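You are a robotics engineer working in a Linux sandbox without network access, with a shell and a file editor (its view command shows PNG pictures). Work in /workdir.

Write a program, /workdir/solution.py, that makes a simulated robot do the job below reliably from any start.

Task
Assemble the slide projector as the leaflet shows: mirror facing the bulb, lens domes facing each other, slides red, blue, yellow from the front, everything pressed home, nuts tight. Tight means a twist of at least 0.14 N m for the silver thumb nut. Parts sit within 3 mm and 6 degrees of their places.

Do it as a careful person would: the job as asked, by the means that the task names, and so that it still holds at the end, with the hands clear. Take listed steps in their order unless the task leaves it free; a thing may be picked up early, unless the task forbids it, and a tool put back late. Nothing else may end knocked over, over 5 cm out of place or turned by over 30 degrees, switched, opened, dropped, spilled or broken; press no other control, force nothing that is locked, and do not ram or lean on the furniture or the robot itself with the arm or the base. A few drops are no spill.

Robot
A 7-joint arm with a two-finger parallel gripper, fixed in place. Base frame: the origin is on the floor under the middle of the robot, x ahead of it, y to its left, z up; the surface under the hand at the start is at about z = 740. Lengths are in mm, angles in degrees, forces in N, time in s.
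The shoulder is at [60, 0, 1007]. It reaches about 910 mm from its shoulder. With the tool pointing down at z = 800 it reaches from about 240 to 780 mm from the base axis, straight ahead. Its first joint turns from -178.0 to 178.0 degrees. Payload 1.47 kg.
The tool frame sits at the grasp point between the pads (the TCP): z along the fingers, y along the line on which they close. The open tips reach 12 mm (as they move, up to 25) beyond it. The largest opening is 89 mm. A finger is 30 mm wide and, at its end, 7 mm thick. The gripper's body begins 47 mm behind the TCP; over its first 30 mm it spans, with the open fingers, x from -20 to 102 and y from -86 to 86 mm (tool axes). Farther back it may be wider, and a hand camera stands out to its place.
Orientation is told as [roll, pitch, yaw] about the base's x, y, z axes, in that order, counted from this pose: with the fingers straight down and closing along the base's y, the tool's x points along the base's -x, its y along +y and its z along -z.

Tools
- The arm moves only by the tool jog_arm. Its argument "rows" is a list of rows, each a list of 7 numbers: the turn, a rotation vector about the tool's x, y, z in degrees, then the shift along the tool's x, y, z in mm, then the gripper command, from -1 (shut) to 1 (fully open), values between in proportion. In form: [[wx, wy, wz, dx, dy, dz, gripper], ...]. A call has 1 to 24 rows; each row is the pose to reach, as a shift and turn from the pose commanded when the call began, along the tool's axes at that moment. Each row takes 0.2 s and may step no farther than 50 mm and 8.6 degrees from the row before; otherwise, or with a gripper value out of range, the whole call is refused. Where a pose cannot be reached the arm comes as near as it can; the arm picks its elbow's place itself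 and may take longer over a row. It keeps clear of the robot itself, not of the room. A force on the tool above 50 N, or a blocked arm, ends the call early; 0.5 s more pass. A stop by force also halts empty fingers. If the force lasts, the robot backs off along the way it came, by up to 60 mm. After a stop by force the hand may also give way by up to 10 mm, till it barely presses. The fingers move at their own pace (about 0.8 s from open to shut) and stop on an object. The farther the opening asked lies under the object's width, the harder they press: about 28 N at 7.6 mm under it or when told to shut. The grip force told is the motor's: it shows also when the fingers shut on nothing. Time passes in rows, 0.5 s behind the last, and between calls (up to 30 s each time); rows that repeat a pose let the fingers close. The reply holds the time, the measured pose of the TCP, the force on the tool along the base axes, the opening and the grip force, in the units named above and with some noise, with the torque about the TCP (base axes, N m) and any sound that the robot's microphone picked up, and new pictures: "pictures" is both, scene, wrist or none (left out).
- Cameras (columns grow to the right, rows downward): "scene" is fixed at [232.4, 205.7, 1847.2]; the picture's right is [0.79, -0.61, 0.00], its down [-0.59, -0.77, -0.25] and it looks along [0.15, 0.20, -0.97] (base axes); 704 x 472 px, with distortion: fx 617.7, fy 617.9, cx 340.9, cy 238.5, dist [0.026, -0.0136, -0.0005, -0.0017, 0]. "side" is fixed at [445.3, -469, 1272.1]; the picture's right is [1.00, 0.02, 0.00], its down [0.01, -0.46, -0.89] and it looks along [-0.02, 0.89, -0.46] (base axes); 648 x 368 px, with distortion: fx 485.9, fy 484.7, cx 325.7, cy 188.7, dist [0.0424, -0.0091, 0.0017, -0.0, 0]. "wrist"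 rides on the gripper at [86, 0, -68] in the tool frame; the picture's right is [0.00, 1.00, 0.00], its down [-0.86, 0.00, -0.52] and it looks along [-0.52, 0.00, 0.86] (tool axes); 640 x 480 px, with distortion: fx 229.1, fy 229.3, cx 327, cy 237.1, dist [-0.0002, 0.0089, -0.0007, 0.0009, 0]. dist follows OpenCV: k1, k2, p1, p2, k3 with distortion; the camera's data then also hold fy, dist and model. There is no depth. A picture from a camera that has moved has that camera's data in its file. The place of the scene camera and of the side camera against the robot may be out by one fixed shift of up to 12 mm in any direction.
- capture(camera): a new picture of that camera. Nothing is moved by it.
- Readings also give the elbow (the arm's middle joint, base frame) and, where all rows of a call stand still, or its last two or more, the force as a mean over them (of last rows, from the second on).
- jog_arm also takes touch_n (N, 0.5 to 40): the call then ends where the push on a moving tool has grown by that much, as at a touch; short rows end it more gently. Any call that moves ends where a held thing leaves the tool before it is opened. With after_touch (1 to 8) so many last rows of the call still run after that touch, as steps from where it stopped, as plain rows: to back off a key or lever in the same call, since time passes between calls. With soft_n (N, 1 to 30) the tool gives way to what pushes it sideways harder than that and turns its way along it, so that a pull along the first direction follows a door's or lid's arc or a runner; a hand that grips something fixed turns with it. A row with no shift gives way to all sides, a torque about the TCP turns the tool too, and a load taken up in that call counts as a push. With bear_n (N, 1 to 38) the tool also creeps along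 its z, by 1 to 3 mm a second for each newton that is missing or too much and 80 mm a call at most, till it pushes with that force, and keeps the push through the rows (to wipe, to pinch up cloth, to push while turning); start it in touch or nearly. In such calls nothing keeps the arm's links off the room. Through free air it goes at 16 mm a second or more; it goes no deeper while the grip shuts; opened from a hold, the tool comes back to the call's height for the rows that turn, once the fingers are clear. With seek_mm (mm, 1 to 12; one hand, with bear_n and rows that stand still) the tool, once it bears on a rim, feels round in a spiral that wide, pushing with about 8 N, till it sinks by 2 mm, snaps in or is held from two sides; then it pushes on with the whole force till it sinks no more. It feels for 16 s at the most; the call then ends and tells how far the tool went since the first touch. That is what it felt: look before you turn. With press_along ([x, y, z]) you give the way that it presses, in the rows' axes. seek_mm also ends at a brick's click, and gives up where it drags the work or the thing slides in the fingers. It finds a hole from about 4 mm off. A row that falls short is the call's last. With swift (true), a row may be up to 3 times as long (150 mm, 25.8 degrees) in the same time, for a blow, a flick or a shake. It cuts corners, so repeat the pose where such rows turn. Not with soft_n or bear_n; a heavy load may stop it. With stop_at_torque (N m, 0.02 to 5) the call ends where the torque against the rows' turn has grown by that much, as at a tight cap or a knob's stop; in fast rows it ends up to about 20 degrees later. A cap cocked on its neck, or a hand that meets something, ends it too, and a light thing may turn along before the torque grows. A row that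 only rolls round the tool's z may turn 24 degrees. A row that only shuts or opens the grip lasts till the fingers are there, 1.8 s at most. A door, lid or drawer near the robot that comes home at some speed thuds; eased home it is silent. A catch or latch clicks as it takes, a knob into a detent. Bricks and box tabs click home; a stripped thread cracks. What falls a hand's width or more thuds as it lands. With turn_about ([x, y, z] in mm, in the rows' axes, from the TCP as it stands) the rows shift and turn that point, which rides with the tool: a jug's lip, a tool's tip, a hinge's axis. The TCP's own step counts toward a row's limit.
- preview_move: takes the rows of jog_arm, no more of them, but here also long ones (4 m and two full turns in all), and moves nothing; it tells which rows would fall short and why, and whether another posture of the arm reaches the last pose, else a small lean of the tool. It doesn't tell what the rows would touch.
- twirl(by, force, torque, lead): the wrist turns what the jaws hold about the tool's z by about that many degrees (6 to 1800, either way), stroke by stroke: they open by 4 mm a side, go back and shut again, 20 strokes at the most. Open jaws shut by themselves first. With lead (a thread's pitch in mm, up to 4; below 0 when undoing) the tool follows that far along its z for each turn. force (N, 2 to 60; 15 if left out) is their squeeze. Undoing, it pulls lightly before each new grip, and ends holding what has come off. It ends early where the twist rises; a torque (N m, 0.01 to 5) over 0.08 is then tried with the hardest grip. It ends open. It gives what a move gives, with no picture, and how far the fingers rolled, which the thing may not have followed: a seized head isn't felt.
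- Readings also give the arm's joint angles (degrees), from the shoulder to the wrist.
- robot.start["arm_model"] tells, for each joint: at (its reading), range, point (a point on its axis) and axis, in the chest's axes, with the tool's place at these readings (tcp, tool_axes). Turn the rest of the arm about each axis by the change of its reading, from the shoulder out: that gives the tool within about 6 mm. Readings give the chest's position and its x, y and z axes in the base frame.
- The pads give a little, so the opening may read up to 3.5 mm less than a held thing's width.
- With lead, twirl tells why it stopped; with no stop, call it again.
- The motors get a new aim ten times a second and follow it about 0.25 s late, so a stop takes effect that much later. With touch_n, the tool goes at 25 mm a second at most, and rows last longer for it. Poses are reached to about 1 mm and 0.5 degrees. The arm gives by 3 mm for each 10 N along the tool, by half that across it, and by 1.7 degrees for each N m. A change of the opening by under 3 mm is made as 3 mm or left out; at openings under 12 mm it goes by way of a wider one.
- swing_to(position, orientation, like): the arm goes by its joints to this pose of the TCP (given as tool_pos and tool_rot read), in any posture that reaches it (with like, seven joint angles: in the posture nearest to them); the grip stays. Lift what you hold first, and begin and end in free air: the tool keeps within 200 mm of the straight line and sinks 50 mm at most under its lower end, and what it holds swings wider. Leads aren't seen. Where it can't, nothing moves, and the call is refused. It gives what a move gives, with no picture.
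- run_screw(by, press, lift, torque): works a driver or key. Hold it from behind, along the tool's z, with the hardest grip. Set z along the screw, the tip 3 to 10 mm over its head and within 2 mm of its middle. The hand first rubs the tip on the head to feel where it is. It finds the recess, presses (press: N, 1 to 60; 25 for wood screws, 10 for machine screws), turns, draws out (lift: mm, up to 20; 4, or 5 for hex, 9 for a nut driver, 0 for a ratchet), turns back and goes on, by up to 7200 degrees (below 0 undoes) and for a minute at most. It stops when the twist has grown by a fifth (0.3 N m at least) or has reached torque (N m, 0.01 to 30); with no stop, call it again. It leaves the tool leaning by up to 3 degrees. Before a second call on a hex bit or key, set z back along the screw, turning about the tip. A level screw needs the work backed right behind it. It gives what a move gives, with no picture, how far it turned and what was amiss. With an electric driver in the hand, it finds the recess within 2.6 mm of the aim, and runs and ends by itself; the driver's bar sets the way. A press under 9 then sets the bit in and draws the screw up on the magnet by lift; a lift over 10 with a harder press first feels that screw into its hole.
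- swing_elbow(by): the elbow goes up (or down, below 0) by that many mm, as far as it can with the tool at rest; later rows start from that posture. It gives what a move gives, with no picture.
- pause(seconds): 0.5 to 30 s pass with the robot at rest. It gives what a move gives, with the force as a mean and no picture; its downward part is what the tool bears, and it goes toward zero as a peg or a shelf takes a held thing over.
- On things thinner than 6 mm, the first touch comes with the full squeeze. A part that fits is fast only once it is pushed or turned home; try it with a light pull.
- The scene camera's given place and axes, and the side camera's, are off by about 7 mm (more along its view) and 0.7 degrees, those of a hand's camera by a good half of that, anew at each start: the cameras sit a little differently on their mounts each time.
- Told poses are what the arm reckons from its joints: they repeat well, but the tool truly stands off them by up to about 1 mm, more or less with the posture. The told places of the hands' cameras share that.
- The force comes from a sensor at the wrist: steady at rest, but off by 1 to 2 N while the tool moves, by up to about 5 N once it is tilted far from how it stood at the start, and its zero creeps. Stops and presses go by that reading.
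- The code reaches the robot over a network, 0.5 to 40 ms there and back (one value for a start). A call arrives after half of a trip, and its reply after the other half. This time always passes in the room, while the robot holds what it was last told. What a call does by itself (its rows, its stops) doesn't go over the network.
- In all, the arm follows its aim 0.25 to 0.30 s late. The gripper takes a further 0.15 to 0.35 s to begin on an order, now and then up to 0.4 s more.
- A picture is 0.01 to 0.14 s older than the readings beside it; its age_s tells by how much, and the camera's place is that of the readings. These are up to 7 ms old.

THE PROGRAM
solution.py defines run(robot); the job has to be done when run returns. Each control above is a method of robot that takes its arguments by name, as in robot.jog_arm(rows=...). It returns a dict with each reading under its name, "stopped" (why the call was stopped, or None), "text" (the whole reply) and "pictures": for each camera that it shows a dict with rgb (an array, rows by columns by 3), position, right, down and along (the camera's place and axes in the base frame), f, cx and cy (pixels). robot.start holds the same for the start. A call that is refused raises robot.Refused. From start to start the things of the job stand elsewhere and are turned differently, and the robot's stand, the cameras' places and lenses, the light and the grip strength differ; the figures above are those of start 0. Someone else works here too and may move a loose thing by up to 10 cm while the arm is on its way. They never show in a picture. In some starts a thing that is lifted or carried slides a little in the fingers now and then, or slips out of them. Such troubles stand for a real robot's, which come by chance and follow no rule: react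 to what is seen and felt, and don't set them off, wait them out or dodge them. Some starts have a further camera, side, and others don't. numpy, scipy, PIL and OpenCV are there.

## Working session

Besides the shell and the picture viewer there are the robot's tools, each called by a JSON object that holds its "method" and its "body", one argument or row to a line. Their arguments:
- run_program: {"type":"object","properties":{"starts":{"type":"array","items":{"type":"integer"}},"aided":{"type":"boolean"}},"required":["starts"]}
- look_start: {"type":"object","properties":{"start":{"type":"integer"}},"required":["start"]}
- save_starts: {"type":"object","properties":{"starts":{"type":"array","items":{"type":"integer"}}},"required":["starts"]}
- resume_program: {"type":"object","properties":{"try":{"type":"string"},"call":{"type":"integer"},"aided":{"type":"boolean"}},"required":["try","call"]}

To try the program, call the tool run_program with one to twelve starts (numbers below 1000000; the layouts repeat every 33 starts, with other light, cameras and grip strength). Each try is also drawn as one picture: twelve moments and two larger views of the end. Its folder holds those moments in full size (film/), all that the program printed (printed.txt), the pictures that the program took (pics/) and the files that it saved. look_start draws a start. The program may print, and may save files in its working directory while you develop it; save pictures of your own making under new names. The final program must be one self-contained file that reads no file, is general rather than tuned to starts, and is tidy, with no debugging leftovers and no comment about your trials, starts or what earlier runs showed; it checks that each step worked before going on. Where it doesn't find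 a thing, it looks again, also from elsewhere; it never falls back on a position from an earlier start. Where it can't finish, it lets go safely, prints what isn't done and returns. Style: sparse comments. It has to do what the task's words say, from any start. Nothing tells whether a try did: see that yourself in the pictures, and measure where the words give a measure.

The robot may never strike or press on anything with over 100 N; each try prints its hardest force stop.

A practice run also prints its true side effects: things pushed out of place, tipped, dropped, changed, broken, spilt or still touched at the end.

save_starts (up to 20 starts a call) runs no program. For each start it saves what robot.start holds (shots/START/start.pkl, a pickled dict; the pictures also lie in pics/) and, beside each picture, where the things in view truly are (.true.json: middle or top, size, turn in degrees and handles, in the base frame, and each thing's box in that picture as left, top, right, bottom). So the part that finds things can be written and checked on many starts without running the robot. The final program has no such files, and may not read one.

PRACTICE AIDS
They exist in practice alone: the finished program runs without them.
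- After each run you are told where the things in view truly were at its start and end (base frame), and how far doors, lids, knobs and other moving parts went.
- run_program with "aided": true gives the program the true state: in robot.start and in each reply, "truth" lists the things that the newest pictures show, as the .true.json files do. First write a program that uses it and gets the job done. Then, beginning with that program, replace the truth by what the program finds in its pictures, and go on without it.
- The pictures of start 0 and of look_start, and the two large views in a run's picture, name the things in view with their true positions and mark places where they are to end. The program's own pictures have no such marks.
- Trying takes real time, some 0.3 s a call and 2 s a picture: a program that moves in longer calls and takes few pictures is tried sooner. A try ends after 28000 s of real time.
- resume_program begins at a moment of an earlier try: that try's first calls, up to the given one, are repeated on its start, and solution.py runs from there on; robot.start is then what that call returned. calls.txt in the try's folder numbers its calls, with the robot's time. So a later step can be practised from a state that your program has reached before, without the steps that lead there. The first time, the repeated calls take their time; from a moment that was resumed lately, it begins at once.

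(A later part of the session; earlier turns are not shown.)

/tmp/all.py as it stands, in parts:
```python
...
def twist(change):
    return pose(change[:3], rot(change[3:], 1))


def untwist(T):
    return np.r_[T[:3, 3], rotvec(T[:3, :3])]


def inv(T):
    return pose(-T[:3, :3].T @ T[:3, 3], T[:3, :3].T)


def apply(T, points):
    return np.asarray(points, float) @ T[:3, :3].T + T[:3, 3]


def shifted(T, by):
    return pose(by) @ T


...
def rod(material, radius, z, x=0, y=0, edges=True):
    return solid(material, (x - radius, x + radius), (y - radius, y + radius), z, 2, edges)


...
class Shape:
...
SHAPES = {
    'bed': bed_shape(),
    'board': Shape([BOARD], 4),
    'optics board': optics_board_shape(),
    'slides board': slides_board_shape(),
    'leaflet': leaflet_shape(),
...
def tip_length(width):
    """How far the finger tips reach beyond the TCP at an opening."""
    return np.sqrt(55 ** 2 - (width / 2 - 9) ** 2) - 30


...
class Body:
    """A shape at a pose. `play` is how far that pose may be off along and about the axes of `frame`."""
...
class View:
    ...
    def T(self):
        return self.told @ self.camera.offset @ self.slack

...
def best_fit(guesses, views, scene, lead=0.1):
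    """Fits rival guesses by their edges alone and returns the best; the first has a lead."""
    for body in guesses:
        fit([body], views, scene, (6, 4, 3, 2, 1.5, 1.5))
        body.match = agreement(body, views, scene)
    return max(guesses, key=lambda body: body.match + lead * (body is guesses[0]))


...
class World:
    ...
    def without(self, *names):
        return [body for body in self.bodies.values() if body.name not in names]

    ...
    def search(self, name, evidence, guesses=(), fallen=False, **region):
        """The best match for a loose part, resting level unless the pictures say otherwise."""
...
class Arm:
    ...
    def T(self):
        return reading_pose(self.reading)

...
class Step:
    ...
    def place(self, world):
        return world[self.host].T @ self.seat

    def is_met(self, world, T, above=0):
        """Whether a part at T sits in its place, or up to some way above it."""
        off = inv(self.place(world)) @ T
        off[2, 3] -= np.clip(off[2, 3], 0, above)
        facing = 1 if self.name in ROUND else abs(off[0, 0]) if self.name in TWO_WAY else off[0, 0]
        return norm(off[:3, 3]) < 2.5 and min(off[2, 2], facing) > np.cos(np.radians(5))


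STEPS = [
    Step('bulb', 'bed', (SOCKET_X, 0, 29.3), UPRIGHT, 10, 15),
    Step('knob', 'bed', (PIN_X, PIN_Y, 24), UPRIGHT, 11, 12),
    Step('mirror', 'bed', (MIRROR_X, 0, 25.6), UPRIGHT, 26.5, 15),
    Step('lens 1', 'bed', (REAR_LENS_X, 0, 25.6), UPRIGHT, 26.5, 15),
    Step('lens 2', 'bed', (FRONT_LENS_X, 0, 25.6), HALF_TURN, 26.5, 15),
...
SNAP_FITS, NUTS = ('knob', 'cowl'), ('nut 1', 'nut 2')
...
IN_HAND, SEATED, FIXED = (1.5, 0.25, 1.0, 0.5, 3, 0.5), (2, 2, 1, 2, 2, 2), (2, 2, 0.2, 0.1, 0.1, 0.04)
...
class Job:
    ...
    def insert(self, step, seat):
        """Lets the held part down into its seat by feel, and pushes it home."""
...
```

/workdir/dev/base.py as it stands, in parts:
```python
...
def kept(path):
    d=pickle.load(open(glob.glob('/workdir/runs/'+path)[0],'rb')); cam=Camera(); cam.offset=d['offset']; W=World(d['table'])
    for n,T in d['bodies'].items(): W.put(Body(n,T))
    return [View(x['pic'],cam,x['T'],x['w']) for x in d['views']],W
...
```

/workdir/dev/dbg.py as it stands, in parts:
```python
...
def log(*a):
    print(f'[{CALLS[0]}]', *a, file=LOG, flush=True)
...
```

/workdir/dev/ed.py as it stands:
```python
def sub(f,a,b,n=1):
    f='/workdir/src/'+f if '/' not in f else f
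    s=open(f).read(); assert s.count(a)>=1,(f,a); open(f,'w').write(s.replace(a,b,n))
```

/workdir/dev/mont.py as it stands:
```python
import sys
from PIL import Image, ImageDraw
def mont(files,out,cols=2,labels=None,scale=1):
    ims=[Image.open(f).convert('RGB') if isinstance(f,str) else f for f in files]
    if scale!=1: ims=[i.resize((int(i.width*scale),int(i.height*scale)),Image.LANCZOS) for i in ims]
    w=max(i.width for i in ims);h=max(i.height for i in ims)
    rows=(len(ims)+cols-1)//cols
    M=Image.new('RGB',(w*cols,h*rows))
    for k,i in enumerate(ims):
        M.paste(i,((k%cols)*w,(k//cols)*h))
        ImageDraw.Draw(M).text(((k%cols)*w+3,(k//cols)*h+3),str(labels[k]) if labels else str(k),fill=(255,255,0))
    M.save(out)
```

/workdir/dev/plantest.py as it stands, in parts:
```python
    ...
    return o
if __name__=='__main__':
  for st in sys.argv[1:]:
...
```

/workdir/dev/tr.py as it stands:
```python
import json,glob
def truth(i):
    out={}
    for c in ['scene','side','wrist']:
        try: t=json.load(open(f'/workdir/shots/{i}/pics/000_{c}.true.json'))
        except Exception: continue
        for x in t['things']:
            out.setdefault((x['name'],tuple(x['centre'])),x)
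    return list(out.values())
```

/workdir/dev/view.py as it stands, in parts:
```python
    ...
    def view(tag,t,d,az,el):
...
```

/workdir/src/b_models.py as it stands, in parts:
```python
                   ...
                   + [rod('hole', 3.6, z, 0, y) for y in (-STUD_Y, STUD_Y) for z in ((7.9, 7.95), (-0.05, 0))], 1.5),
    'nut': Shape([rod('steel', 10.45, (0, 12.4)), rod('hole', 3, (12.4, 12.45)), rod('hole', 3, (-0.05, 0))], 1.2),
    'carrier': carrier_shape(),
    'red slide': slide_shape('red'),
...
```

```bash
cd /workdir && cat > dev/ins.py <<'EOF'
import sys,re,glob
for f in sorted(glob.glob(f'/workdir/runs/{sys.argv[1]}*/log.txt')):
    t=open(f).read()
    for blk in t.split('== ')[1:]:
        name=blk.split('\n')[0]
        d=re.findall(r'depth \[([^\]]*)\] \[([^\]]*)\]',blk)
        if len(d)>1:
            went=re.findall(r'first touch: (\[[^\]]*\])',blk)
            print(f.split('/')[-2][4:],name,[' '.join(f'{float(v):.1f}' for v in x.split())+' F%.0f'%float(y.split()[2]) for x,y in d],went,re.findall(r'aim \[[^\]]*\] ([\d.]+ \d+)',blk), re.findall(r'take .*(\[.*\])',blk))
EOF
python3 dev/ins.py 020; sed -n '/== house/,/== cowl/p' runs/020_start17/log.txt | sed -E 's/ +/ /g' | cut -c1-170 | grep -v travel
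```

```text
start10 bulb ['0.1 -0.1 -0.1 F0', '0.1 -0.1 -0.1 F0'] [] ['0.5 713'] ['[2, 0]']
start10 knob ['0.2 0.2 0.2 F0', '0.2 0.2 0.2 F0'] [] ['0.52 493'] ['[15, 15]']
start10 mirror ['0.4 -0.1 25.1 F0', '-0.6 -3.5 0.1 F10'] ['[-1.0, -3.5, -1.4]'] ['0.5 573'] ['[0, 0]']
start12 bulb ['0.7 -0.7 0.1 F0', '0.7 -0.7 0.1 F0'] [] ['0.32 730'] ['[44, 45]']
start12 knob ['0.6 0.2 1.3 F0', '0.6 0.2 1.3 F0'] [] ['0.44 280'] ['[0, 0]']
start12 mirror ['-0.3 -0.3 24.4 F-0', '-0.5 -0.7 0.3 F-0'] ['[-0.6, -0.7, -0.3]'] ['0.29 468'] ['[0, 0]']
start12 lens 1 ['-0.4 0.1 0.6 F0', '-0.4 0.1 0.6 F0'] [] ['0.21 486'] ['[0, 0]']
start12 lens 2 ['-0.0 -0.4 0.1 F-0', '-0.0 -0.4 0.1 F-0'] [] ['0.34 550'] ['[1, 0]']
start12 filter ['0.2 -0.2 0.7 F-0', '0.2 -0.2 0.7 F-0'] [] ['0.24 372'] ['[0, 0]']
start12 house ['0.3 0.2 0.1 F-2', '0.3 0.2 0.1 F-2'] [] [] ['[15, 15]']
start12 cowl ['0.4 0.1 7.9 F-1', '-0.6 -1.1 -0.3 F0'] ['[-1.2, -1.6, 0.1]'] ['0.58 141'] ['[15, 15]']
start12 barrel ['0.2 -0.1 0.8 F0', '0.2 -0.1 0.8 F0'] [] ['0.31 325'] ['[1, 0]']
start12 strap ['-0.2 0.4 1.0 F-0', '-0.2 0.4 1.0 F-0'] [] ['0.39 372'] ['[15, 15]']
start12 nut 1 ['0.2 0.4 1.8 F0', '0.2 0.4 1.8 F0'] [] ['0.52 271'] ['[0, 0]']
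start12 nut 2 ['-0.5 0.3 4.6 F0', '-0.2 -0.6 0.3 F1'] ['[0.1, -0.7, -4.3]'] ['0.43 251'] ['[4, 0]']
start12 carrier ['0.4 0.2 0.4 F0', '0.4 0.2 0.4 F0'] [] [] ['[15, 15]']
start12 red slide ['0.5 0.4 0.8 F1', '0.5 0.4 0.8 F1'] [] ['0.31 125'] ['[0, 0]']
start12 blue slide ['0.3 0.3 0.6 F0', '0.3 0.3 0.6 F0'] [] ['0.44 189'] ['[1, 0]']
start12 yellow slide ['0.7 0.3 0.7 F1', '0.7 0.3 0.7 F1'] [] ['0.34 129'] ['[0, 0]']
start14 bulb ['0.3 -0.3 0.1 F1', '0.3 -0.3 0.1 F1'] [] ['0.52 833'] ['[2, 0]']
start14 knob ['0.4 0.3 1.5 F1', '0.4 0.3 1.5 F1'] [] ['0.4 418'] ['[0, 0]']
start14 mirror ['0.5 -0.2 24.1 F-0', '-0.7 -2.7 -0.4 F6'] ['[-1.2, -2.8, -0.5]'] ['0.48 594'] ['[1, 0]']
start14 lens 1 ['0.4 -0.3 -0.0 F1', '0.4 -0.3 -0.0 F1'] [] ['0.3 449'] ['[1, 0]']
start14 lens 2 ['-0.2 0.5 0.3 F1', '-0.2 0.5 0.3 F1'] [] ['0.43 523'] ['[0, 0]', '[0, 0]']
start14 filter ['0.2 0.0 0.5 F1', '0.2 0.0 0.5 F1'] [] ['0.49 376'] ['[0, 0]', '[17, 0]']
start14 house ['0.2 -0.4 -0.2 F-2', '0.2 -0.4 -0.2 F-2'] [] [] ['[30, 30]']
start14 cowl ['-0.5 -0.0 0.4 F0', '-0.5 -0.0 0.4 F0'] [] ['0.63 235'] ['[1, 0]']
start14 barrel ['0.1 0.1 0.9 F0', '0.1 0.1 0.9 F0'] [] ['0.45 332'] ['[0, 0]']
start14 strap ['0.1 0.5 0.6 F0', '0.1 0.5 0.6 F0'] [] ['0.47 363'] ['[15, 15]']
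start14 nut 1 ['-0.6 0.4 0.8 F0', '-0.6 0.4 0.8 F0'] [] ['0.38 309'] ['[1, 0]']
start14 nut 2 ['-0.2 -0.2 0.1 F0', '-0.2 -0.2 0.1 F0'] [] ['0.44 299'] ['[0, 0]']
start14 carrier ['-0.2 0.3 0.3 F0', '-0.2 0.3 0.3 F0'] [] ['0.43 122'] ['[0, 0]']
start14 red slide ['0.4 0.1 -0.3 F-0', '0.4 0.1 -0.3 F-0'] [] ['0.64 196'] ['[0, 0]']
start14 blue slide ['0.5 -0.2 0.3 F-0', '0.5 -0.2 0.3 F-0'] [] ['0.56 172'] ['[0, 0]']
start14 yellow slide ['0.1 -0.3 -0.2 F1', '0.1 -0.3 -0.2 F1'] [] ['0.47 94'] ['[0, 0]']
start15 bulb ['-0.1 -0.1 0.4 F1', '-0.1 -0.1 0.4 F1'] [] ['0.53 590'] ['[1, 0]']
start15 knob ['0.1 0.2 8.2 F0', '-1.0 -1.5 -0.8 F1'] ['[-1.2, -1.7, -0.5]'] ['0.24 165'] ['[13, 15]']
start15 mirror ['0.0 0.1 25.0 F1', '-0.4 1.6 -0.0 F0'] ['[-0.5, 1.1, -0.6]'] ['0.46 507'] ['[1, 0]']
start15 lens 1 ['-0.4 -0.1 0.4 F1', '-0.4 -0.1 0.4 F1'] [] ['0.51 614'] ['[0, 0]']
start15 lens 2 ['-0.2 0.2 0.3 F1', '-0.2 0.2 0.3 F1'] [] ['0.43 534'] ['[0, 0]']
start15 filter ['0.2 -0.0 0.6 F1', '0.2 -0.0 0.6 F1'] [] ['0.51 374'] ['[0, 0]']
start15 house ['-0.1 0.1 0.5 F-2', '-0.1 0.1 0.5 F-2'] [] ['0.36 197'] ['[27, 30]']
start15 cowl ['0.2 0.5 0.3 F1', '0.2 0.5 0.3 F1'] [] ['0.77 129'] ['[0, 0]']
start15 barrel ['0.2 0.2 0.8 F0', '0.2 0.2 0.8 F0'] [] ['0.44 341'] ['[0, 0]']
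start15 strap ['0.2 0.3 3.8 F-1', '-0.6 -0.4 0.2 F0'] ['[-1.0, -1.1, -2.0]'] ['0.48 381'] ['[15, 15]']
start15 nut 1 ['0.7 0.1 8.6 F1', '1.4 2.1 3.5 F1', '0.1 0.2 8.4 F1', '1.8 2.2 3.1 F1', '0.1 0.2 8.4 F0', '1.6 2.1 3.2 F1', '0.6 1.8 3.4 F-1', '1.0 2.5 1.8 F2'] ['[1.0, 1.7, -5.2]', '[1.3, 1.7, -5.2]', '[1.0, 1.5, -5.1]', '[0.1, 0.9, -1.5]'] ['0.21 203', '0.21 217', '0.24 230', '0.21 227'] ['[0, 0]']
start15 nut 2 ['0.3 0.2 1.0 F0', '0.3 0.2 1.0 F0'] [] ['0.28 233'] ['[1, 0]', '[0, 0]']
start15 carrier ['-0.0 0.0 -0.0 F0', '-0.0 0.0 -0.0 F0'] [] ['0.41 117'] ['[0, 0]']
start15 red slide ['0.5 -0.4 0.2 F1', '0.5 -0.4 0.2 F1'] [] ['0.68 207'] ['[0, 0]']
start15 blue slide ['0.4 -0.0 0.5 F0', '0.4 -0.0 0.5 F0'] [] ['0.57 180'] ['[0, 0]']
start15 yellow slide ['0.1 0.9 -0.1 F0', '0.1 0.9 -0.1 F0'] [] ['0.49 104'] ['[0, 0]']
start17 bulb ['-0.2 -0.2 0.2 F0', '-0.2 -0.2 0.2 F0'] [] ['0.36 414'] ['[2, 0]']
start17 knob ['0.3 0.2 1.0 F1', '0.3 0.2 1.0 F1'] [] ['0.5 245'] ['[0, 0]']
start17 mirror ['-0.2 0.0 24.6 F-0', '-0.4 -0.7 0.4 F8'] ['[-0.9, -0.6, -0.2]'] ['0.4 481'] ['[0, 0]']
start17 lens 1 ['-0.5 0.2 0.4 F0', '-0.5 0.2 0.4 F0'] [] ['0.28 406'] ['[0, 0]']
start17 lens 2 ['-0.3 -0.5 -0.0 F0', '-0.3 -0.5 -0.0 F0'] [] ['0.44 518'] ['[0, 0]']
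start17 filter ['-0.1 0.1 0.7 F0', '-0.1 0.1 0.7 F0'] [] ['0.33 372'] ['[0, 0]']
start17 house ['0.4 -0.0 0.8 F-2', '0.4 -0.0 0.8 F-2'] [] ['0.14 204', '0.17 207'] ['[12, 15]']
start17 cowl ['0.0 -0.1 0.6 F-0', '0.0 -0.1 0.6 F-0'] [] ['0.56 128'] ['[2, 15]']
start17 barrel ['0.4 0.0 0.4 F-0', '0.4 0.0 0.4 F-0'] [] ['0.49 319'] ['[30, 0]']
start17 strap ['-0.1 0.6 -0.0 F-0', '-0.1 0.6 -0.0 F-0'] [] ['0.44 363'] ['[15, 15]']
start17 nut 1 ['0.1 -0.0 1.1 F0', '0.1 -0.0 1.1 F0'] [] ['0.53 258'] ['[0, 0]']
start17 nut 2 ['-0.2 -0.2 4.3 F-0', '-0.7 -0.6 -0.1 F-0'] ['[-0.7, -0.6, -4.4]'] ['0.53 256'] ['[0, 0]']
start17 carrier ['0.3 0.2 0.3 F-0', '0.3 0.2 0.3 F-0'] [] [] ['[0, 0]']
start17 red slide ['0.4 0.2 0.1 F0', '0.4 0.2 0.1 F0'] [] ['0.5 98'] ['[0, 0]']
start17 blue slide ['0.2 -0.0 0.4 F0', '0.2 -0.0 0.4 F0'] [] ['0.55 169'] ['[0, 0]']
start17 yellow slide ['0.4 -0.1 0.3 F0', '0.4 -0.1 0.3 F0'] [] ['0.46 97'] ['[0, 0]']
start4 bulb ['-0.5 -0.2 7.9 F-0', '0.5 -2.0 0.1 F3'] ['[0.3, -2.3, 0.3]'] ['0.55 853'] ['[2, 0]']
start4 knob ['0.5 1.1 6.9 F-1', '-0.0 2.1 0.7 F2'] ['[-0.4, 1.0, -0.3]'] ['0.18 135'] ['[15, 15]']
start4 mirror ['-0.1 0.6 0.7 F0', '-0.1 0.6 0.7 F0'] [] ['0.41 542'] ['[0, 0]']
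start4 lens 1 ['0.1 0.4 0.2 F1', '0.1 0.4 0.2 F1'] [] ['0.33 424'] ['[1, 0]']
start4 lens 2 ['0.1 0.1 0.2 F0', '0.1 0.1 0.2 F0'] [] ['0.49 536'] ['[1, 0]']
start4 filter ['0.3 -0.0 0.4 F1', '0.3 -0.0 0.4 F1'] [] ['0.52 357'] ['[0, 0]']
start4 house ['0.2 -0.1 0.4 F-3', '0.2 -0.1 0.4 F-3'] [] [] ['[15, 15]']
start4 cowl ['-0.0 -0.2 0.2 F0', '-0.0 -0.2 0.2 F0'] [] ['0.64 238'] ['[0, 0]']
start4 barrel ['0.1 -0.4 1.1 F1', '0.1 -0.4 1.1 F1'] [] ['0.5 340'] ['[15, 0]']
start4 strap ['-0.3 0.1 18.3 F-1', '-1.1 -2.2 0.4 F0'] ['[-0.8, -2.2, -0.1]'] ['0.5 356'] ['[15, 15]']
start4 nut 1 ['-0.3 -0.9 3.8 F-0', '-0.4 -1.3 -0.1 F0'] ['[0.0, -0.6, -0.3]'] ['0.47 330'] ['[3, 0]']
start4 nut 2 ['-0.5 -0.3 4.1 F0', '-1.1 -1.9 -1.0 F0'] ['[-0.7, -1.7, -5.0]'] ['0.27 279'] ['[2, 0]']
start4 carrier ['0.7 -0.3 0.1 F0', '0.7 -0.3 0.1 F0'] [] ['0.4 118'] ['[0, 0]']
start4 red slide ['0.4 0.3 -0.3 F0', '0.4 0.3 -0.3 F0'] [] ['0.52 103'] ['[0, 0]']
start4 blue slide ['0.2 -0.1 0.3 F0', '0.2 -0.1 0.3 F0'] [] ['0.46 155'] ['[0, 0]']
start4 yellow slide ['0.1 0.1 0.2 F0', '0.1 0.1 0.2 F0'] [] ['0.52 190'] ['[0, 0]']
start5 bulb ['-0.3 -0.5 0.6 F0', '-0.3 -0.5 0.6 F0'] [] ['0.43 525'] ['[1, 0]']
start5 knob ['-0.4 0.1 2.0 F0', '-0.4 0.1 2.0 F0'] [] ['0.37 620'] ['[20, 30]']
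start5 mirror ['0.6 0.1 24.9 F-0', '-0.2 -1.9 0.9 F0'] ['[-0.8, -1.8, -0.2]'] ['0.41 803'] ['[1, 0]']
start5 lens 1 ['-0.0 -0.4 0.3 F-0', '-0.0 -0.4 0.3 F-0'] [] ['0.46 601'] ['[0, 0]']
start5 lens 2 ['-0.5 -0.4 23.3 F-1', '-0.4 -1.0 -1.1 F0'] ['[0.0, -0.8, -0.9]'] ['0.43 540'] ['[0, 0]']
start5 filter ['-0.2 -0.2 0.3 F0', '-0.2 -0.2 0.3 F0'] [] ['0.42 359'] ['[0, 0]']
start5 house ['-0.3 0.3 0.3 F-1', '-0.3 0.3 0.3 F-1'] [] ['0.38 169'] ['[15, 15]']
start5 cowl ['-0.1 -0.4 7.0 F0', '-0.6 -2.4 -1.8 F0'] ['[-0.9, -2.3, -1.3]'] ['0.71 130'] ['[1, 0]']
start5 barrel ['-0.3 0.1 2.4 F-1', '-0.3 0.1 2.4 F-1'] [] ['0.39 336'] ['[15, 0]']
start5 strap ['0.3 0.3 0.1 F1', '0.3 0.3 0.1 F1'] [] ['0.39 367'] ['[15, 15]']
start5 nut 1 ['0.1 0.5 1.2 F1', '0.1 0.5 1.2 F1'] [] ['0.27 245'] ['[0, 0]']
start5 nut 2 ['-0.1 -0.3 4.2 F1', '-0.4 -1.0 0.6 F0'] ['[-0.3, -0.5, -0.2]'] ['0.17 239'] ['[1, 0]']
start5 carrier ['-0.0 0.2 0.2 F1', '-0.0 0.2 0.2 F1'] [] ['0.39 125'] ['[0, 0]']
start5 red slide ['0.3 0.3 0.3 F2', '0.3 0.3 0.3 F2'] [] ['0.4 98'] ['[0, 0]']
start5 blue slide ['0.1 0.4 0.5 F1', '0.1 0.4 0.5 F1'] [] ['0.46 180'] ['[0, 0]']
start5 yellow slide ['0.6 0.3 0.4 F1', '0.6 0.3 0.4 F1'] [] ['0.33 103'] ['[0, 0]']
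start8 bulb ['-0.6 -0.0 5.4 F0', '-2.7 -0.7 -1.5 F2'] ['[-2.4, -0.7, 0.2]'] ['0.49 515'] ['[15, 15]']
start8 knob ['-0.1 0.3 13.6 F0', '2.1 2.0 1.9 F1'] ['[2.2, 1.9, -11.8]'] ['0.41 218'] ['[0, 0]']
start8 mirror ['-0.6 0.3 24.2 F-0', '-0.8 0.6 0.4 F6'] ['[-1.0, 0.5, -0.5]'] ['0.46 528'] ['[15, 15]']
start8 lens 1 ['-0.2 -0.6 0.3 F1', '-0.2 -0.6 0.3 F1'] [] ['0.36 428'] ['[1, 0]']
start8 lens 2 ['-0.1 -0.1 -0.4 F1', '-0.1 -0.1 -0.4 F1'] [] ['0.44 571'] ['[1, 0]']
start8 filter ['-0.2 -0.2 0.0 F0', '-0.2 -0.2 0.0 F0'] [] ['0.39 406'] ['[0, 0]']
start8 house ['-0.3 -0.0 0.3 F-1', '-0.3 -0.0 0.3 F-1'] [] [] ['[30, 30]']
start8 cowl ['-0.4 -0.2 0.4 F1', '-0.4 -0.2 0.4 F1'] [] ['0.6 131'] ['[14, 15]']
start8 barrel ['0.5 0.6 0.1 F1', '0.5 0.6 0.1 F1'] [] ['0.46 329'] ['[15, 0]']
start8 strap ['0.4 0.2 1.5 F2', '0.4 0.2 1.5 F2'] [] ['0.5 255'] ['[15, 15]']
start8 nut 1 ['-0.5 -0.1 3.8 F0', '-0.4 -0.1 -0.3 F1'] ['[-0.2, -0.5, -4.2]'] ['0.53 317'] ['[2, 0]']
start8 nut 2 ['-0.0 -0.2 0.6 F0', '-0.0 -0.2 0.6 F0'] [] ['0.57 252'] ['[1, 0]']
start8 carrier ['0.6 -0.1 -0.1 F1', '0.6 -0.1 -0.1 F1'] [] ['0.56 76'] ['[30, 30]']
start8 red slide ['0.8 0.5 0.3 F1', '0.8 0.5 0.3 F1'] [] ['0.62 188'] ['[0, 0]']
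start8 blue slide ['0.7 0.2 0.3 F1', '0.7 0.2 0.3 F1'] [] ['0.58 163'] ['[0, 0]']
start8 yellow slide ['-0.2 0.4 0.2 F1', '-0.2 0.4 0.2 F1'] [] ['0.47 93'] ['[0, 0]']
[150] == house
[150] take house 3.7 76.5 88.8 [12, 15]
[153] spot house [ 0.01 0.21 -0.21 -0.08 0.1 -0.07] [0.01 0.71]
[157] down [ 0.01 0.07 0.45 -0.19 0.03 -0.17] [-0.4 0.6 -0.6]
[158] grip 76.5 76.2 25.8 [ 0.5 0.4 -0.4] [-0.18 -0.41 -0.27 -0.19 0.03 -0.17]
[162] in hand [ 0.34 0.49 -0.09 0.15 -0.18 0.11] 0.62
[162] aim [ 0.12 -0.33 0. ] 0.14 204
[167] find host bed [-0.48 0.31 0. ] 0.04
[169] in hand [-0.35 -0.39 -0.12 0.11 0. -0.1 ] 0.66
[169] aim [ 0.1 -0.26 -0. ] 0.17 207
[173] depth [ 0.37 -0.01 0.76] [-0.2 0.2 -2. ]
[173] depth [ 0.37 -0.01 0.76] [-0.2 0.2 -2. ]
[174] pressed [0.87 0.49 0.86] [-4.1 -3.8 12.4]
[178] verify [0.43 0.02 0.48] [ 0.03 -0.06 -0.11] 0.66
[178] == cowl
```

```bash
cd /workdir && sed -n '/== nut 1/,/== nut 2/p' runs/020_start15/log.txt | sed -E 's/ +/ /g' | cut -c1-140 | grep -v -E "travel|>>" | head -40; cat dev/vz.py; python3 dev/vz.py 020_start15:nut_1_aim:0 020_start15:nut_1_aim:3 020_start8:knob_aim:0 020_start10:mirror_aim:0
```

```text
[233] == nut 1
[233] take nut 1 4.3 21.6 41.6 [0, 0]
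[235] spot nut 1 [ 0.32 0.08 0. -0.01 0.07 -0.01] [0.8 0.52]
[239] down [ 0.29 -0.16 0.14 0.01 0.11 0. ] [-0.9 0.3 0.3]
[240] grip 21.6 21.8 25.5 [-0.8 0.6 0.7] [ 0.29 -0.16 0.04 0.01 0.11 0. ]
[243] in hand [ 1.62 0.05 0.7 -0.08 1.72 0. ] 0.55
[243] aim [-0.32 -0.73 0. ] 0.21 203
[247] depth [0.66 0.13 8.55] [-0.9 0.8 0.9]
[248] depth [1.36 2.13 3.45] [-0.6 0.9 1. ]
[251] in hand [ 0.15 0.06 0.25 -0.08 2.29 0.01] 0.59
[251] aim [-1.71 1.3 -0.01] 0.21 217
[255] depth [0.07 0.2 8.41] [-0.8 0.5 1.3]
[256] depth [1.77 2.2 3.11] [-0.4 1. 0.8]
[262] find host bed [-0.72 0.33 -0.02] 0.55
[264] in hand [-0.49 0. -0.05 0.02 2.1 -0. ] 0.61
[264] aim [-0.04 -0.34 0. ] 0.24 230
[268] depth [0.05 0.25 8.44] [-1. 0.4 0.4]
[269] depth [1.65 2.15 3.24] [0. 0.9 1. ]
[272] in hand [ 0.02 0.01 0.14 -0.01 1.44 0. ] 0.58
[272] aim [-1.34 0.95 0. ] 0.21 227
[276] depth [0.59 1.79 3.41] [ 1.2 3.6 -0.8]
[277] depth [0.99 2.49 1.81] [ 5. -1.8 2.2]
[278] pressed [0.99 2.39 1.81] [ 4.7 -2.3 4.1]
[280] twirl [0.5 0.8 3.5] 2.922222222222222
[281] twirl [2.3 2.4 6. ] 1.0777777777777777
[283] twirl [1. 2.8 2.6] 0.4688888888888888
[285] verify [-0.7 -0.19 0.26] [-0.6 0.5 0. ] 0.61
[285] == nut 2
"""zoomed views of a part: vz.py run:name[:nth from end[:views]] ..."""
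exec(open('/workdir/dev/base.py').read())
ims=[]
for a in sys.argv[1:]:
    run,name,*rest=a.split(':')
    fs=sorted(glob.glob(f'/workdir/runs/{run}/k???_{name}.pkl'))
    f=fs[int(rest[0]) if rest and rest[0] else -1]; V,W=kept(f[len('/workdir/runs/'):]); name=name.replace('_',' ').replace(' aim','').replace(' set','').replace('find ','')
    b=W[name]; print(os.path.basename(f),b.middle.round(1),'up',b.T[2,:3].round(2))
    for k in (map(int,rest[1]) if len(rest)>1 else [0]):
        v=V[k]; s=3
        im=overlay(v,W.without('leaflet'),s,names=[name]); c=v.project(b.middle)[0]*s
        ims.append(im.crop((int(c[0]-200),int(c[1]-180),int(c[0]+200),int(c[1]+180))))
n=len(ims); out=Image.new('RGB',(400*min(4,n),360*((n+3)//4)))
for i,im in enumerate(ims): out.paste(im,(400*(i%4),360*(i//4)))
out.save('/tmp/o.png')
k033_nut_1_aim.pkl [494.9 485.5 854.1] up [-0.03 -0.    1.  ]
k036_nut_1_aim.pkl [488.2 483.7 848.5] up [-0.01 -0.    1.  ]
k006_knob_aim.pkl [399.3 313.4 795.9] up [-0.06 -0.01  1.  ]
k009_mirror_aim.pkl [616.6 368.5 832.8] up [0.01 0.   1.  ]
```

View /tmp/o.png

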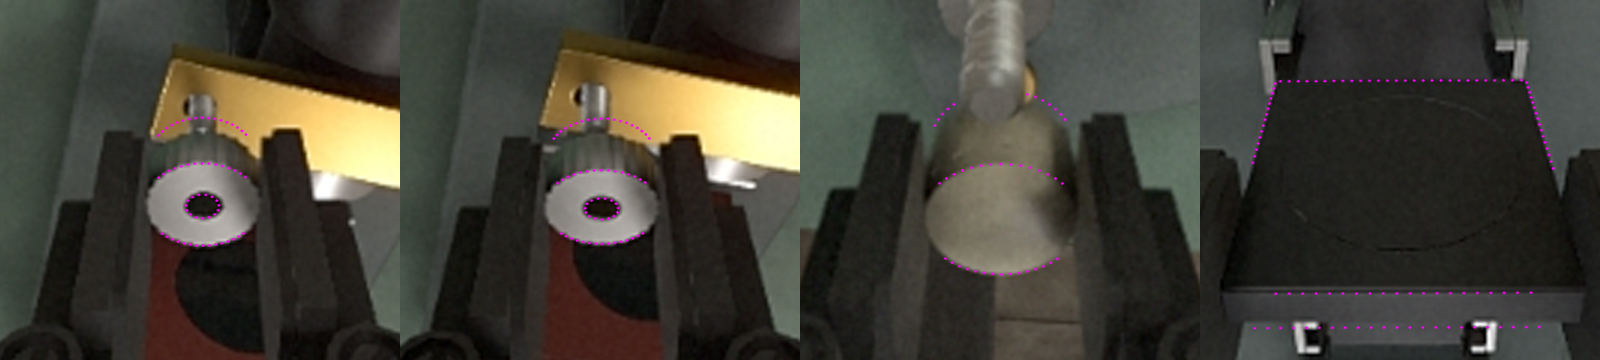

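```bash
cd /workdir && cat > dev/inh.py <<'EOF'
import sys,re,glob,numpy as np,collections
D=collections.defaultdict(list)
for pat in sys.argv[1:]:
  for f in sorted(glob.glob(f'/workdir/runs/{pat}*/log.txt')):
    for blk in open(f).read().split('== ')[1:]:
        name=blk.split('\n')[0].rstrip(' 12').split()[-1]
        m=re.search(r'in hand \[([^\]]*)\] ([\d.]+)',blk); p=re.search(r'pressed \[([^\]]*)\]',blk)
        if m and p and 'TROUBLE' not in blk: D[name].append((f.split('start')[1][:-8],[*map(float,m[1].split()),float(m[2]),float(p[1].split()[2])]))
np.set_printoptions(precision=1,suppress=True,linewidth=200)
for n,v in D.items():
    a=np.array([x for _,x in v])[:,[0,2,4,7]]; med=np.median(a,0); mad=1.5*np.median(abs(a-med),0)
    print(n,len(a),'x z ry pressed',med,mad,[(s,r.round(1).tolist()) for (s,_),r in zip(v,a) if (abs(r-med)>(1,1.5,3,1.5)).any()])
EOF
python3 dev/inh.py 020 017 016; python3 dev/vz.py 020_start15:find_nut_2:0:01 020_start15:nut_2:1:01
```

```text
bulb 11 x z ry pressed [-0.1 -0.2 -0.2 -0.2] [0.3 0.3 0.2 0.5] [('8', [-1.2, -0.6, -0.6, -2.2])]
knob 11 x z ry pressed [-0.2  0.1  1.   0.8] [0.4 0.4 1.6 0.7] [('15', [-0.4, -0.1, -0.5, -1.1]), ('8', [1.0, 0.7, 3.6, 1.7]), ('33', [-1.8, -0.2, 4.4, 0.8])]
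mirror 10 x z ry pressed [-0.   0.3 -0.5  0. ] [0.4 0.3 0.4 0.5] []
lens 19 x z ry pressed [-0.2  0.3  0.   0. ] [0.4 0.3 0.4 0.3] [('14', [-1.1, 6.8, 1.3, -0.2]), ('33', [-1.3, -0.2, 0.8, 0.3])]
filter 9 x z ry pressed [-0.7  0.3  0.   0. ] [0.4 0.4 0.4 0.6] [('8', [-1.7, 6.3, 0.8, -0.7])]
house 10 x z ry pressed [-0.1  0.  -0.  -0.1] [0.7 0.4 0.3 0.1] [('15', [-2.1, 3.1, 1.1, -0.2]), ('8', [-3.2, 4.4, 0.1, -0.1])]
cowl 10 x z ry pressed [-0.3 -0.1 -0.5 -0.1] [0.2 0.3 0.5 0.4] [('5', [-0.4, 0.0, -0.7, -1.8])]
barrel 10 x z ry pressed [ 0.3 -0.5  0.5  0.6] [0.2 0.3 0.4 0.3] []
strap 10 x z ry pressed [-0.4 -0.2  0.3  0.4] [0.5 0.3 0.6 0.3] []
nut 18 x z ry pressed [ 0.2 -0.  -1.   0.6] [0.5 0.1 1.  0.9] [('15', [1.6, 0.7, 1.7, 1.8]), ('4', [-0.8, -0.2, 1.0, -0.1]), ('4', [0.7, -0.0, -2.6, -1.0])]
carrier 8 x z ry pressed [ 0.   0.5 -0.1 -0.1] [0.2 0.5 0.4 0.2] []
slide 24 x z ry pressed [-0.1 -0.  -0.4  0. ] [0.1 0.  0.4 0.2] []
k039_find_nut_2.pkl [651.6  61.1 755.2] up [-0. -0.  1.]
k040_nut_2.pkl [651.8  60.9 755. ] up [-0. -0.  1.]
```

View /tmp/o.png

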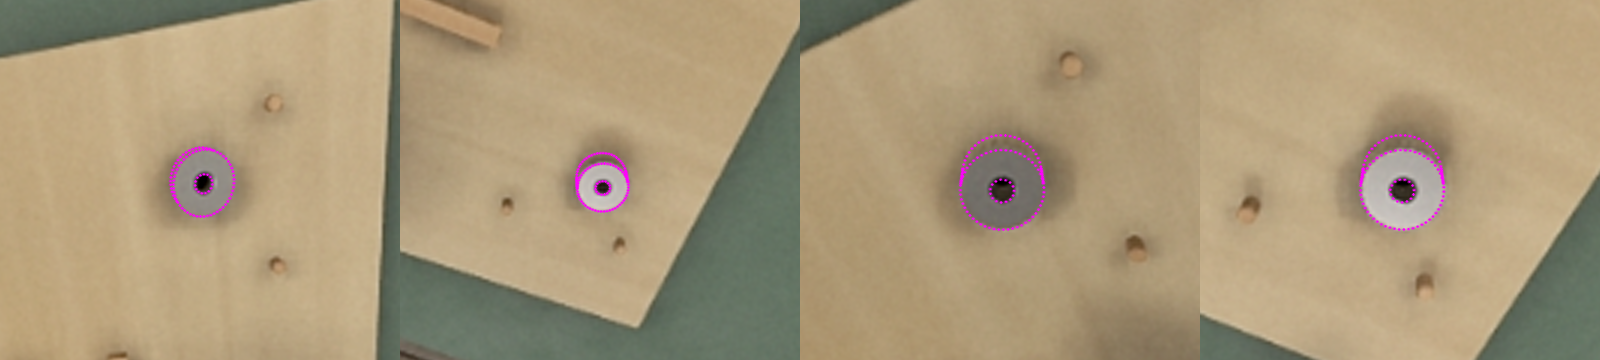

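```bash
cd /workdir && cat > dev/inh2.py <<'EOF'
exec(open('/workdir/dev/base.py').read())
import re
def cases(names,pats=('020','017','016')):
  for pat in pats:
    for f in sorted(glob.glob(f'/workdir/runs/{pat}*/log.txt')):
      for blk in open(f).read().split('== ')[1:]:
        name=blk.split('\n')[0]
        m=re.search(r'in hand \[([^\]]*)\] ([\d.]+)',blk)
        ks=sorted(glob.glob(f[:-7]+f'k???_{name.replace(" ","_")}_aim.pkl'))
        if name in names and m and ks and 'aside' not in blk:
            V,W=kept(ks[0][len('/workdir/runs/'):]); v=V[0]
            yield f.split('runs/')[1][:-8],name,v,W,v.tool@inv(twist(np.array(m[1].split(),float)))@inv(v.tool)@W[name].T
def refit(name,view,W,T,play=IN_HAND):
    pads=apply(view.tool, (0, 0, tip_length(view.width) - 8))
    poses = [shifted(T, -drop * Z) for drop in (0, 4, 8)]
    B=[Body(name, P, play, view.tool) for P in poses]
    b=best_fit(B, [view], W.without(name))
    return np.r_[untwist(inv(view.tool)@b.T@inv(T)@view.tool)[[0,2,4]],b.match,[x.match for x in B]]
if __name__=='__main__':
    C=list(cases(NUTS)); R=[]
    for r,h in ((10.45,0),(10.45,4.1),(10.45,3.6),(10.6,4.1)):
        SHAPES['nut']=Shape([rod('steel', r, (h, 12.4)), rod('steel',6,(0,4.2),edges=False), rod('hole', 3, (12.4, 12.45)), rod('hole', 3, (-0.05, 0))], 1.2)
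        R.append(np.array([refit(*c[1:]) for c in C]))
        print(r,h,np.median(R[-1],0),R[-1].std(0))
    for i,c in enumerate(C): print(c[0],c[1],R[0][i,:4],R[1][i])
EOF
python3 dev/inh2.py
```

```text
10.45 0 [ 0.28 -0.02 -0.97  0.49  0.49  0.47  0.2 ] [0.49 0.2  1.1  0.06 0.06 0.16 0.05]
10.45 4.1 [ 0.56 -0.12 -0.84  0.58  0.58  0.46  0.18] [0.52 0.21 1.12 0.08 0.08 0.17 0.08]
10.45 3.6 [ 0.34 -0.07 -0.81  0.59  0.59  0.5   0.18] [0.48 0.24 1.08 0.07 0.07 0.19 0.09]
10.6 4.1 [ 0.17 -0.09 -0.23  0.61  0.61  0.48  0.18] [0.52 0.21 1.09 0.08 0.08 0.17 0.09]
020_start12 nut 1 [ 0.59  0.17 -1.84  0.47] [ 0.78  0.06 -1.85  0.52  0.52  0.47  0.1 ]
020_start12 nut 2 [-0.1   0.06  1.06  0.49] [ 0.25 -0.01  0.61  0.58  0.58  0.49  0.15]
020_start14 nut 1 [ 0.71  0.11 -0.58  0.51] [ 1.05 -0.17 -0.5   0.67  0.67  0.49  0.24]
020_start14 nut 2 [ 0.11 -0.11 -1.49  0.42] [ 0.28 -0.16 -1.58  0.46  0.46  0.4   0.14]
020_start15 nut 1 [1.62 0.7  1.72 0.55] [1.73 0.61 1.77 0.7  0.7  0.6  0.5 ]
020_start15 nut 2 [ 0.4   0.09 -0.55  0.43] [ 0.69  0.01 -0.82  0.52  0.52  0.44  0.18]
020_start17 nut 1 [ 0.05 -0.13 -1.69  0.51] [ 0.4  -0.27 -1.9   0.6   0.6   0.07  0.19]
020_start17 nut 2 [ 0.08 -0.1  -1.98  0.48] [ 0.58 -0.32 -2.22  0.59  0.59  0.09  0.18]
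020_start4 nut 1 [-0.76 -0.24  1.01  0.52] [-0.79 -0.21  0.98  0.53  0.53  0.1   0.19]
020_start4 nut 2 [ 0.72 -0.02 -2.64  0.51] [ 0.87 -0.12 -2.53  0.56  0.56  0.45  0.22]
020_start5 nut 1 [ 0.21 -0.   -0.92  0.6 ] [ 0.3  -0.07 -0.89  0.58  0.58  0.53  0.11]
020_start5 nut 2 [ 0.69  0.16 -0.97  0.54] [ 0.91 -0.04 -0.84  0.62  0.62  0.5   0.16]
020_start8 nut 1 [ 0.36  0.05 -0.99  0.39] [ 0.46 -0.12 -0.02  0.47  0.47  0.39  0.14]
020_start8 nut 2 [ 0.54 -0.11 -1.59  0.52] [ 0.82 -0.28 -1.67  0.61  0.61  0.47  0.22]
017_start33 nut 1 [ 0.28 -0.05 -0.47  0.49] [ 0.56 -0.24 -0.46  0.66  0.66  0.48  0.25]
017_start33 nut 2 [ 0.45 -0.02 -1.94  0.47] [ 0.7  -0.16 -2.03  0.55  0.55  0.46  0.2 ]
017_start35 nut 1 [-0.13 -0.11 -1.    0.41] [-0.05 -0.11 -1.11  0.49  0.49  0.05  0.17]
017_start35 nut 2 [-0.36 -0.19 -0.16  0.54] [-0.21 -0.4   0.1   0.68  0.68  0.52  0.23]
017_start40 nut 1 [-0.04 -0.04 -0.74  0.37] [ 0.1  -0.07 -0.77  0.41  0.41  0.4   0.15]
```

```bash
cd /workdir && cat > /tmp/t3.py <<'EOF'
exec(open('/workdir/dev/inh2.py').read().split("if __name__")[0])
SHAPES['nut']=Shape([rod('steel', 10.65, (3.8, 12.4)), rod('steel',6,(0,3.8),edges=False), rod('hole', 3, (12.4, 12.45)), rod('hole', 3, (-0.05, 0))], 1.2)
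for c in cases(NUTS+('knob',)):
    run,name,view,W,T=c
    B=[Body(name,T,IN_HAND,view.tool)]+[Body(name,shifted(T,-d*Z),(0.6,0.25,2.5,0.5,3,0.5),view.tool) for d in (3,)]
    best_fit(B,[view],W.without(name))
    print(run,name,*[np.r_[untwist(inv(view.tool)@b.T@inv(T)@view.tool)[[0,2,4]],b.match] for b in B])
EOF
python3 /tmp/t3.py
```

```text
020_start10 knob [ 0.39  0.65 -0.1   0.39] [-0.78  1.71  0.07  0.43]
020_start12 knob [-0.48 -0.15  1.02  0.29] [-0.2  -0.19  0.58  0.27]
020_start12 nut 1 [ 0.2   0.22 -0.83  0.52] [-0.22  1.01 -1.95  0.55]
020_start12 nut 2 [-0.49  0.13  2.03  0.59] [-0.23  0.47  0.56  0.55]
020_start14 knob [0.27 0.54 1.44 0.31] [-0.1   1.69 -0.41  0.33]
020_start14 nut 1 [0.26 0.27 0.29 0.67] [-0.13  1.04 -0.52  0.68]
020_start14 nut 2 [-0.01 -0.09 -0.9   0.49] [-0.21  0.36 -1.47  0.48]
020_start15 knob [-0.41 -0.09 -0.45  0.44] [-0.89  0.48 -0.84  0.43]
020_start15 nut 1 [1.1  0.91 2.42 0.66] [-0.03  2.61  1.09  0.69]
020_start15 nut 2 [0.   0.09 0.54 0.53] [-0.2   0.98 -1.14  0.53]
020_start17 knob [-0.26  0.25  2.1   0.42] [-0.19  0.31  1.82  0.41]
020_start17 nut 1 [-0.51 -0.18 -0.06  0.6 ] [-0.3   0.1  -1.21  0.61]
020_start17 nut 2 [-0.39 -0.01 -0.85  0.6 ] [-0.32  0.52 -2.27  0.62]
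020_start4 knob [-0.43  0.38  0.39  0.34] [-1.    1.93 -1.99  0.43]
020_start4 nut 1 [-1.02 -0.19  1.81  0.51] [-0.31 -0.49  0.9   0.47]
020_start4 nut 2 [ 0.59 -0.19 -1.53  0.66] [-0.06  0.67 -2.05  0.62]
020_start5 knob [-0.04 -0.01  1.39  0.26] [-1.48  1.88  1.34  0.25]
020_start5 nut 1 [ 0.02 -0.06  0.03  0.63] [-0.17  0.32 -0.48  0.62]
020_start5 nut 2 [0.39 0.14 0.07 0.65] [-0.09  0.93 -0.75  0.65]
020_start8 knob [0.97 0.74 3.6  0.41] [-0.06  2.03  2.56  0.42]
020_start8 nut 1 [ 0.23  0.04 -0.28  0.51] [-0.11  0.63 -0.78  0.5 ]
020_start8 nut 2 [ 0.05  0.08 -0.65  0.63] [-0.2   0.84 -1.8   0.62]
017_start33 knob [-1.77 -0.2   4.42  0.34] [-0.76  0.87  0.24  0.29]
017_start33 nut 1 [-0.36  0.18  0.6   0.65] [-0.34  0.44 -0.18  0.65]
017_start33 nut 2 [-0.   -0.02 -0.65  0.54] [-0.21  0.49 -1.45  0.56]
017_start35 knob [0.09 0.06 0.15 0.31] [-1.46  1.12  1.28  0.31]
017_start35 nut 1 [-0.17 -0.05 -0.61  0.46] [-0.24  0.35 -1.4   0.46]
017_start35 nut 2 [-1.12  0.09  0.8   0.65] [-1.13  0.66 -0.31  0.64]
017_start40 nut 1 [-0.15 -0.07 -0.07  0.41] [-0.21  0.49 -1.18  0.41]
```

```bash
cd /workdir && python3 - <<'EOF'
import sys; sys.path.insert(0,'dev')
from ed import sub
sub('src/b_models.py',"""    'nut': Shape([rod('steel', 10.45, (0, 12.4)), rod('hole', 3, (12.4, 12.45)), rod('hole', 3, (-0.05, 0))], 1.2),
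""","""    'nut': Shape([rod('steel', 10.6, (3.8, 12.4)), rod('steel', 6, (0, 3.8), edges=False),
                  rod('hole', 3, (12.4, 12.45)), rod('hole', 3, (-0.05, 0))], 1.2),
""")
EOF
cat > /tmp/t4.py <<'EOF'
exec(open('/workdir/dev/base.py').read())
import re,collections
D=collections.defaultdict(list); A=collections.defaultdict(list)
for f in sorted(glob.glob('/workdir/runs/020*/log.txt')):
    for blk in open(f).read().split('== ')[1:]:
        m=re.findall(r'verify .*\] ([\d.]+)',blk)
        if m: D[blk.split('\n')[0]].append('/'.join(m))
    for have,absent in (('bulb','mirror'),('mirror','lens 1'),('lens 2','filter'),('house','cowl'),('barrel','strap'),('strap','nut 1'),('carrier','blue slide'),('strap','carrier')):
        ks=glob.glob(f[:-7]+f'k???_{have.replace(" ","_")}_set.pkl')
        if not ks: continue
        V,W=kept(ks[0][len('/workdir/runs/'):]); s=[s for s in STEPS if s.name==absent][0]
        b=best_fit([Body(absent,shifted(s.place(W),u*Z),SEATED) for u in (0,4,8)],V,W.without())
        A[absent].append(f'{b.match:.2f}'+'*'*bool(s.is_met(W,b.T)))
for k,v in D.items(): print(k,*v)
print()
for k,v in A.items(): print('absent',k,*v)
EOF
python3 /tmp/t4.py
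```

```text
bulb 0.61 0.4/0.59 0.56 0.62 0.54 0.59 0.51 0.65
knob 0.52 0.51 0.55 0.52 0.5 0.54 0.47 0.5
mirror 0.48/0.37 0.39 0.44 0.5 0.41 0.48 0.5 0.46
lens 1 0.6 0.65 0.69 0.67 0.71 0.6/0.59 0.68
lens 2 0.56/0.54 0.7 0.65 0.69/0.67 0.62 0.59 0.71
filter 0.71 0.65 0.74 0.75 0.7 0.71 0.69
house 0.73 0.77 0.76 0.66 0.76 0.54 0.77
cowl 0.59 0.61 0.69 0.62 0.63 0.64 0.58
barrel 0.47 0.56 0.54 0.54 0.5 0.49 0.53
strap 0.63 0.72 0.77 0.74 0.77 0.7 0.79
nut 1 0.51 0.61 0.61 0.63 0.55 0.55 0.61
nut 2 0.55 0.56 0.58 0.54 0.58 0.43 0.62
carrier 0.53 0.61 0.65 0.63 0.63 0.47 0.6
red slide 0.75 0.79 0.76 0.71 0.73 0.81 0.79
blue slide 0.63 0.73 0.79 0.61 0.77 0.69 0.71
yellow slide 0.7 0.75 0.77 0.79 0.81 0.78 0.81

absent mirror 0.10* 0.12* 0.08* 0.16* 0.11* 0.15* 0.06* 0.16*
absent lens 1 0.21* 0.11* 0.15* 0.05* 0.22 0.23 0.06* 0.13*
absent filter 0.06* 0.08* 0.12* 0.09* 0.10* 0.11* 0.08*
absent cowl 0.07* 0.03* 0.11 0.04* 0.12* 0.16 0.05*
absent strap 0.03* 0.07* 0.07* 0.07* 0.07* 0.05* 0.07*
absent nut 1 0.16* 0.15* 0.18* 0.24* 0.20* 0.24* 0.22*
absent blue slide 0.11* 0.19 0.20 0.10* 0.10* 0.19 0.20*
absent carrier 0.11 0.11 0.10 0.13 0.10* 0.09 0.11*
```

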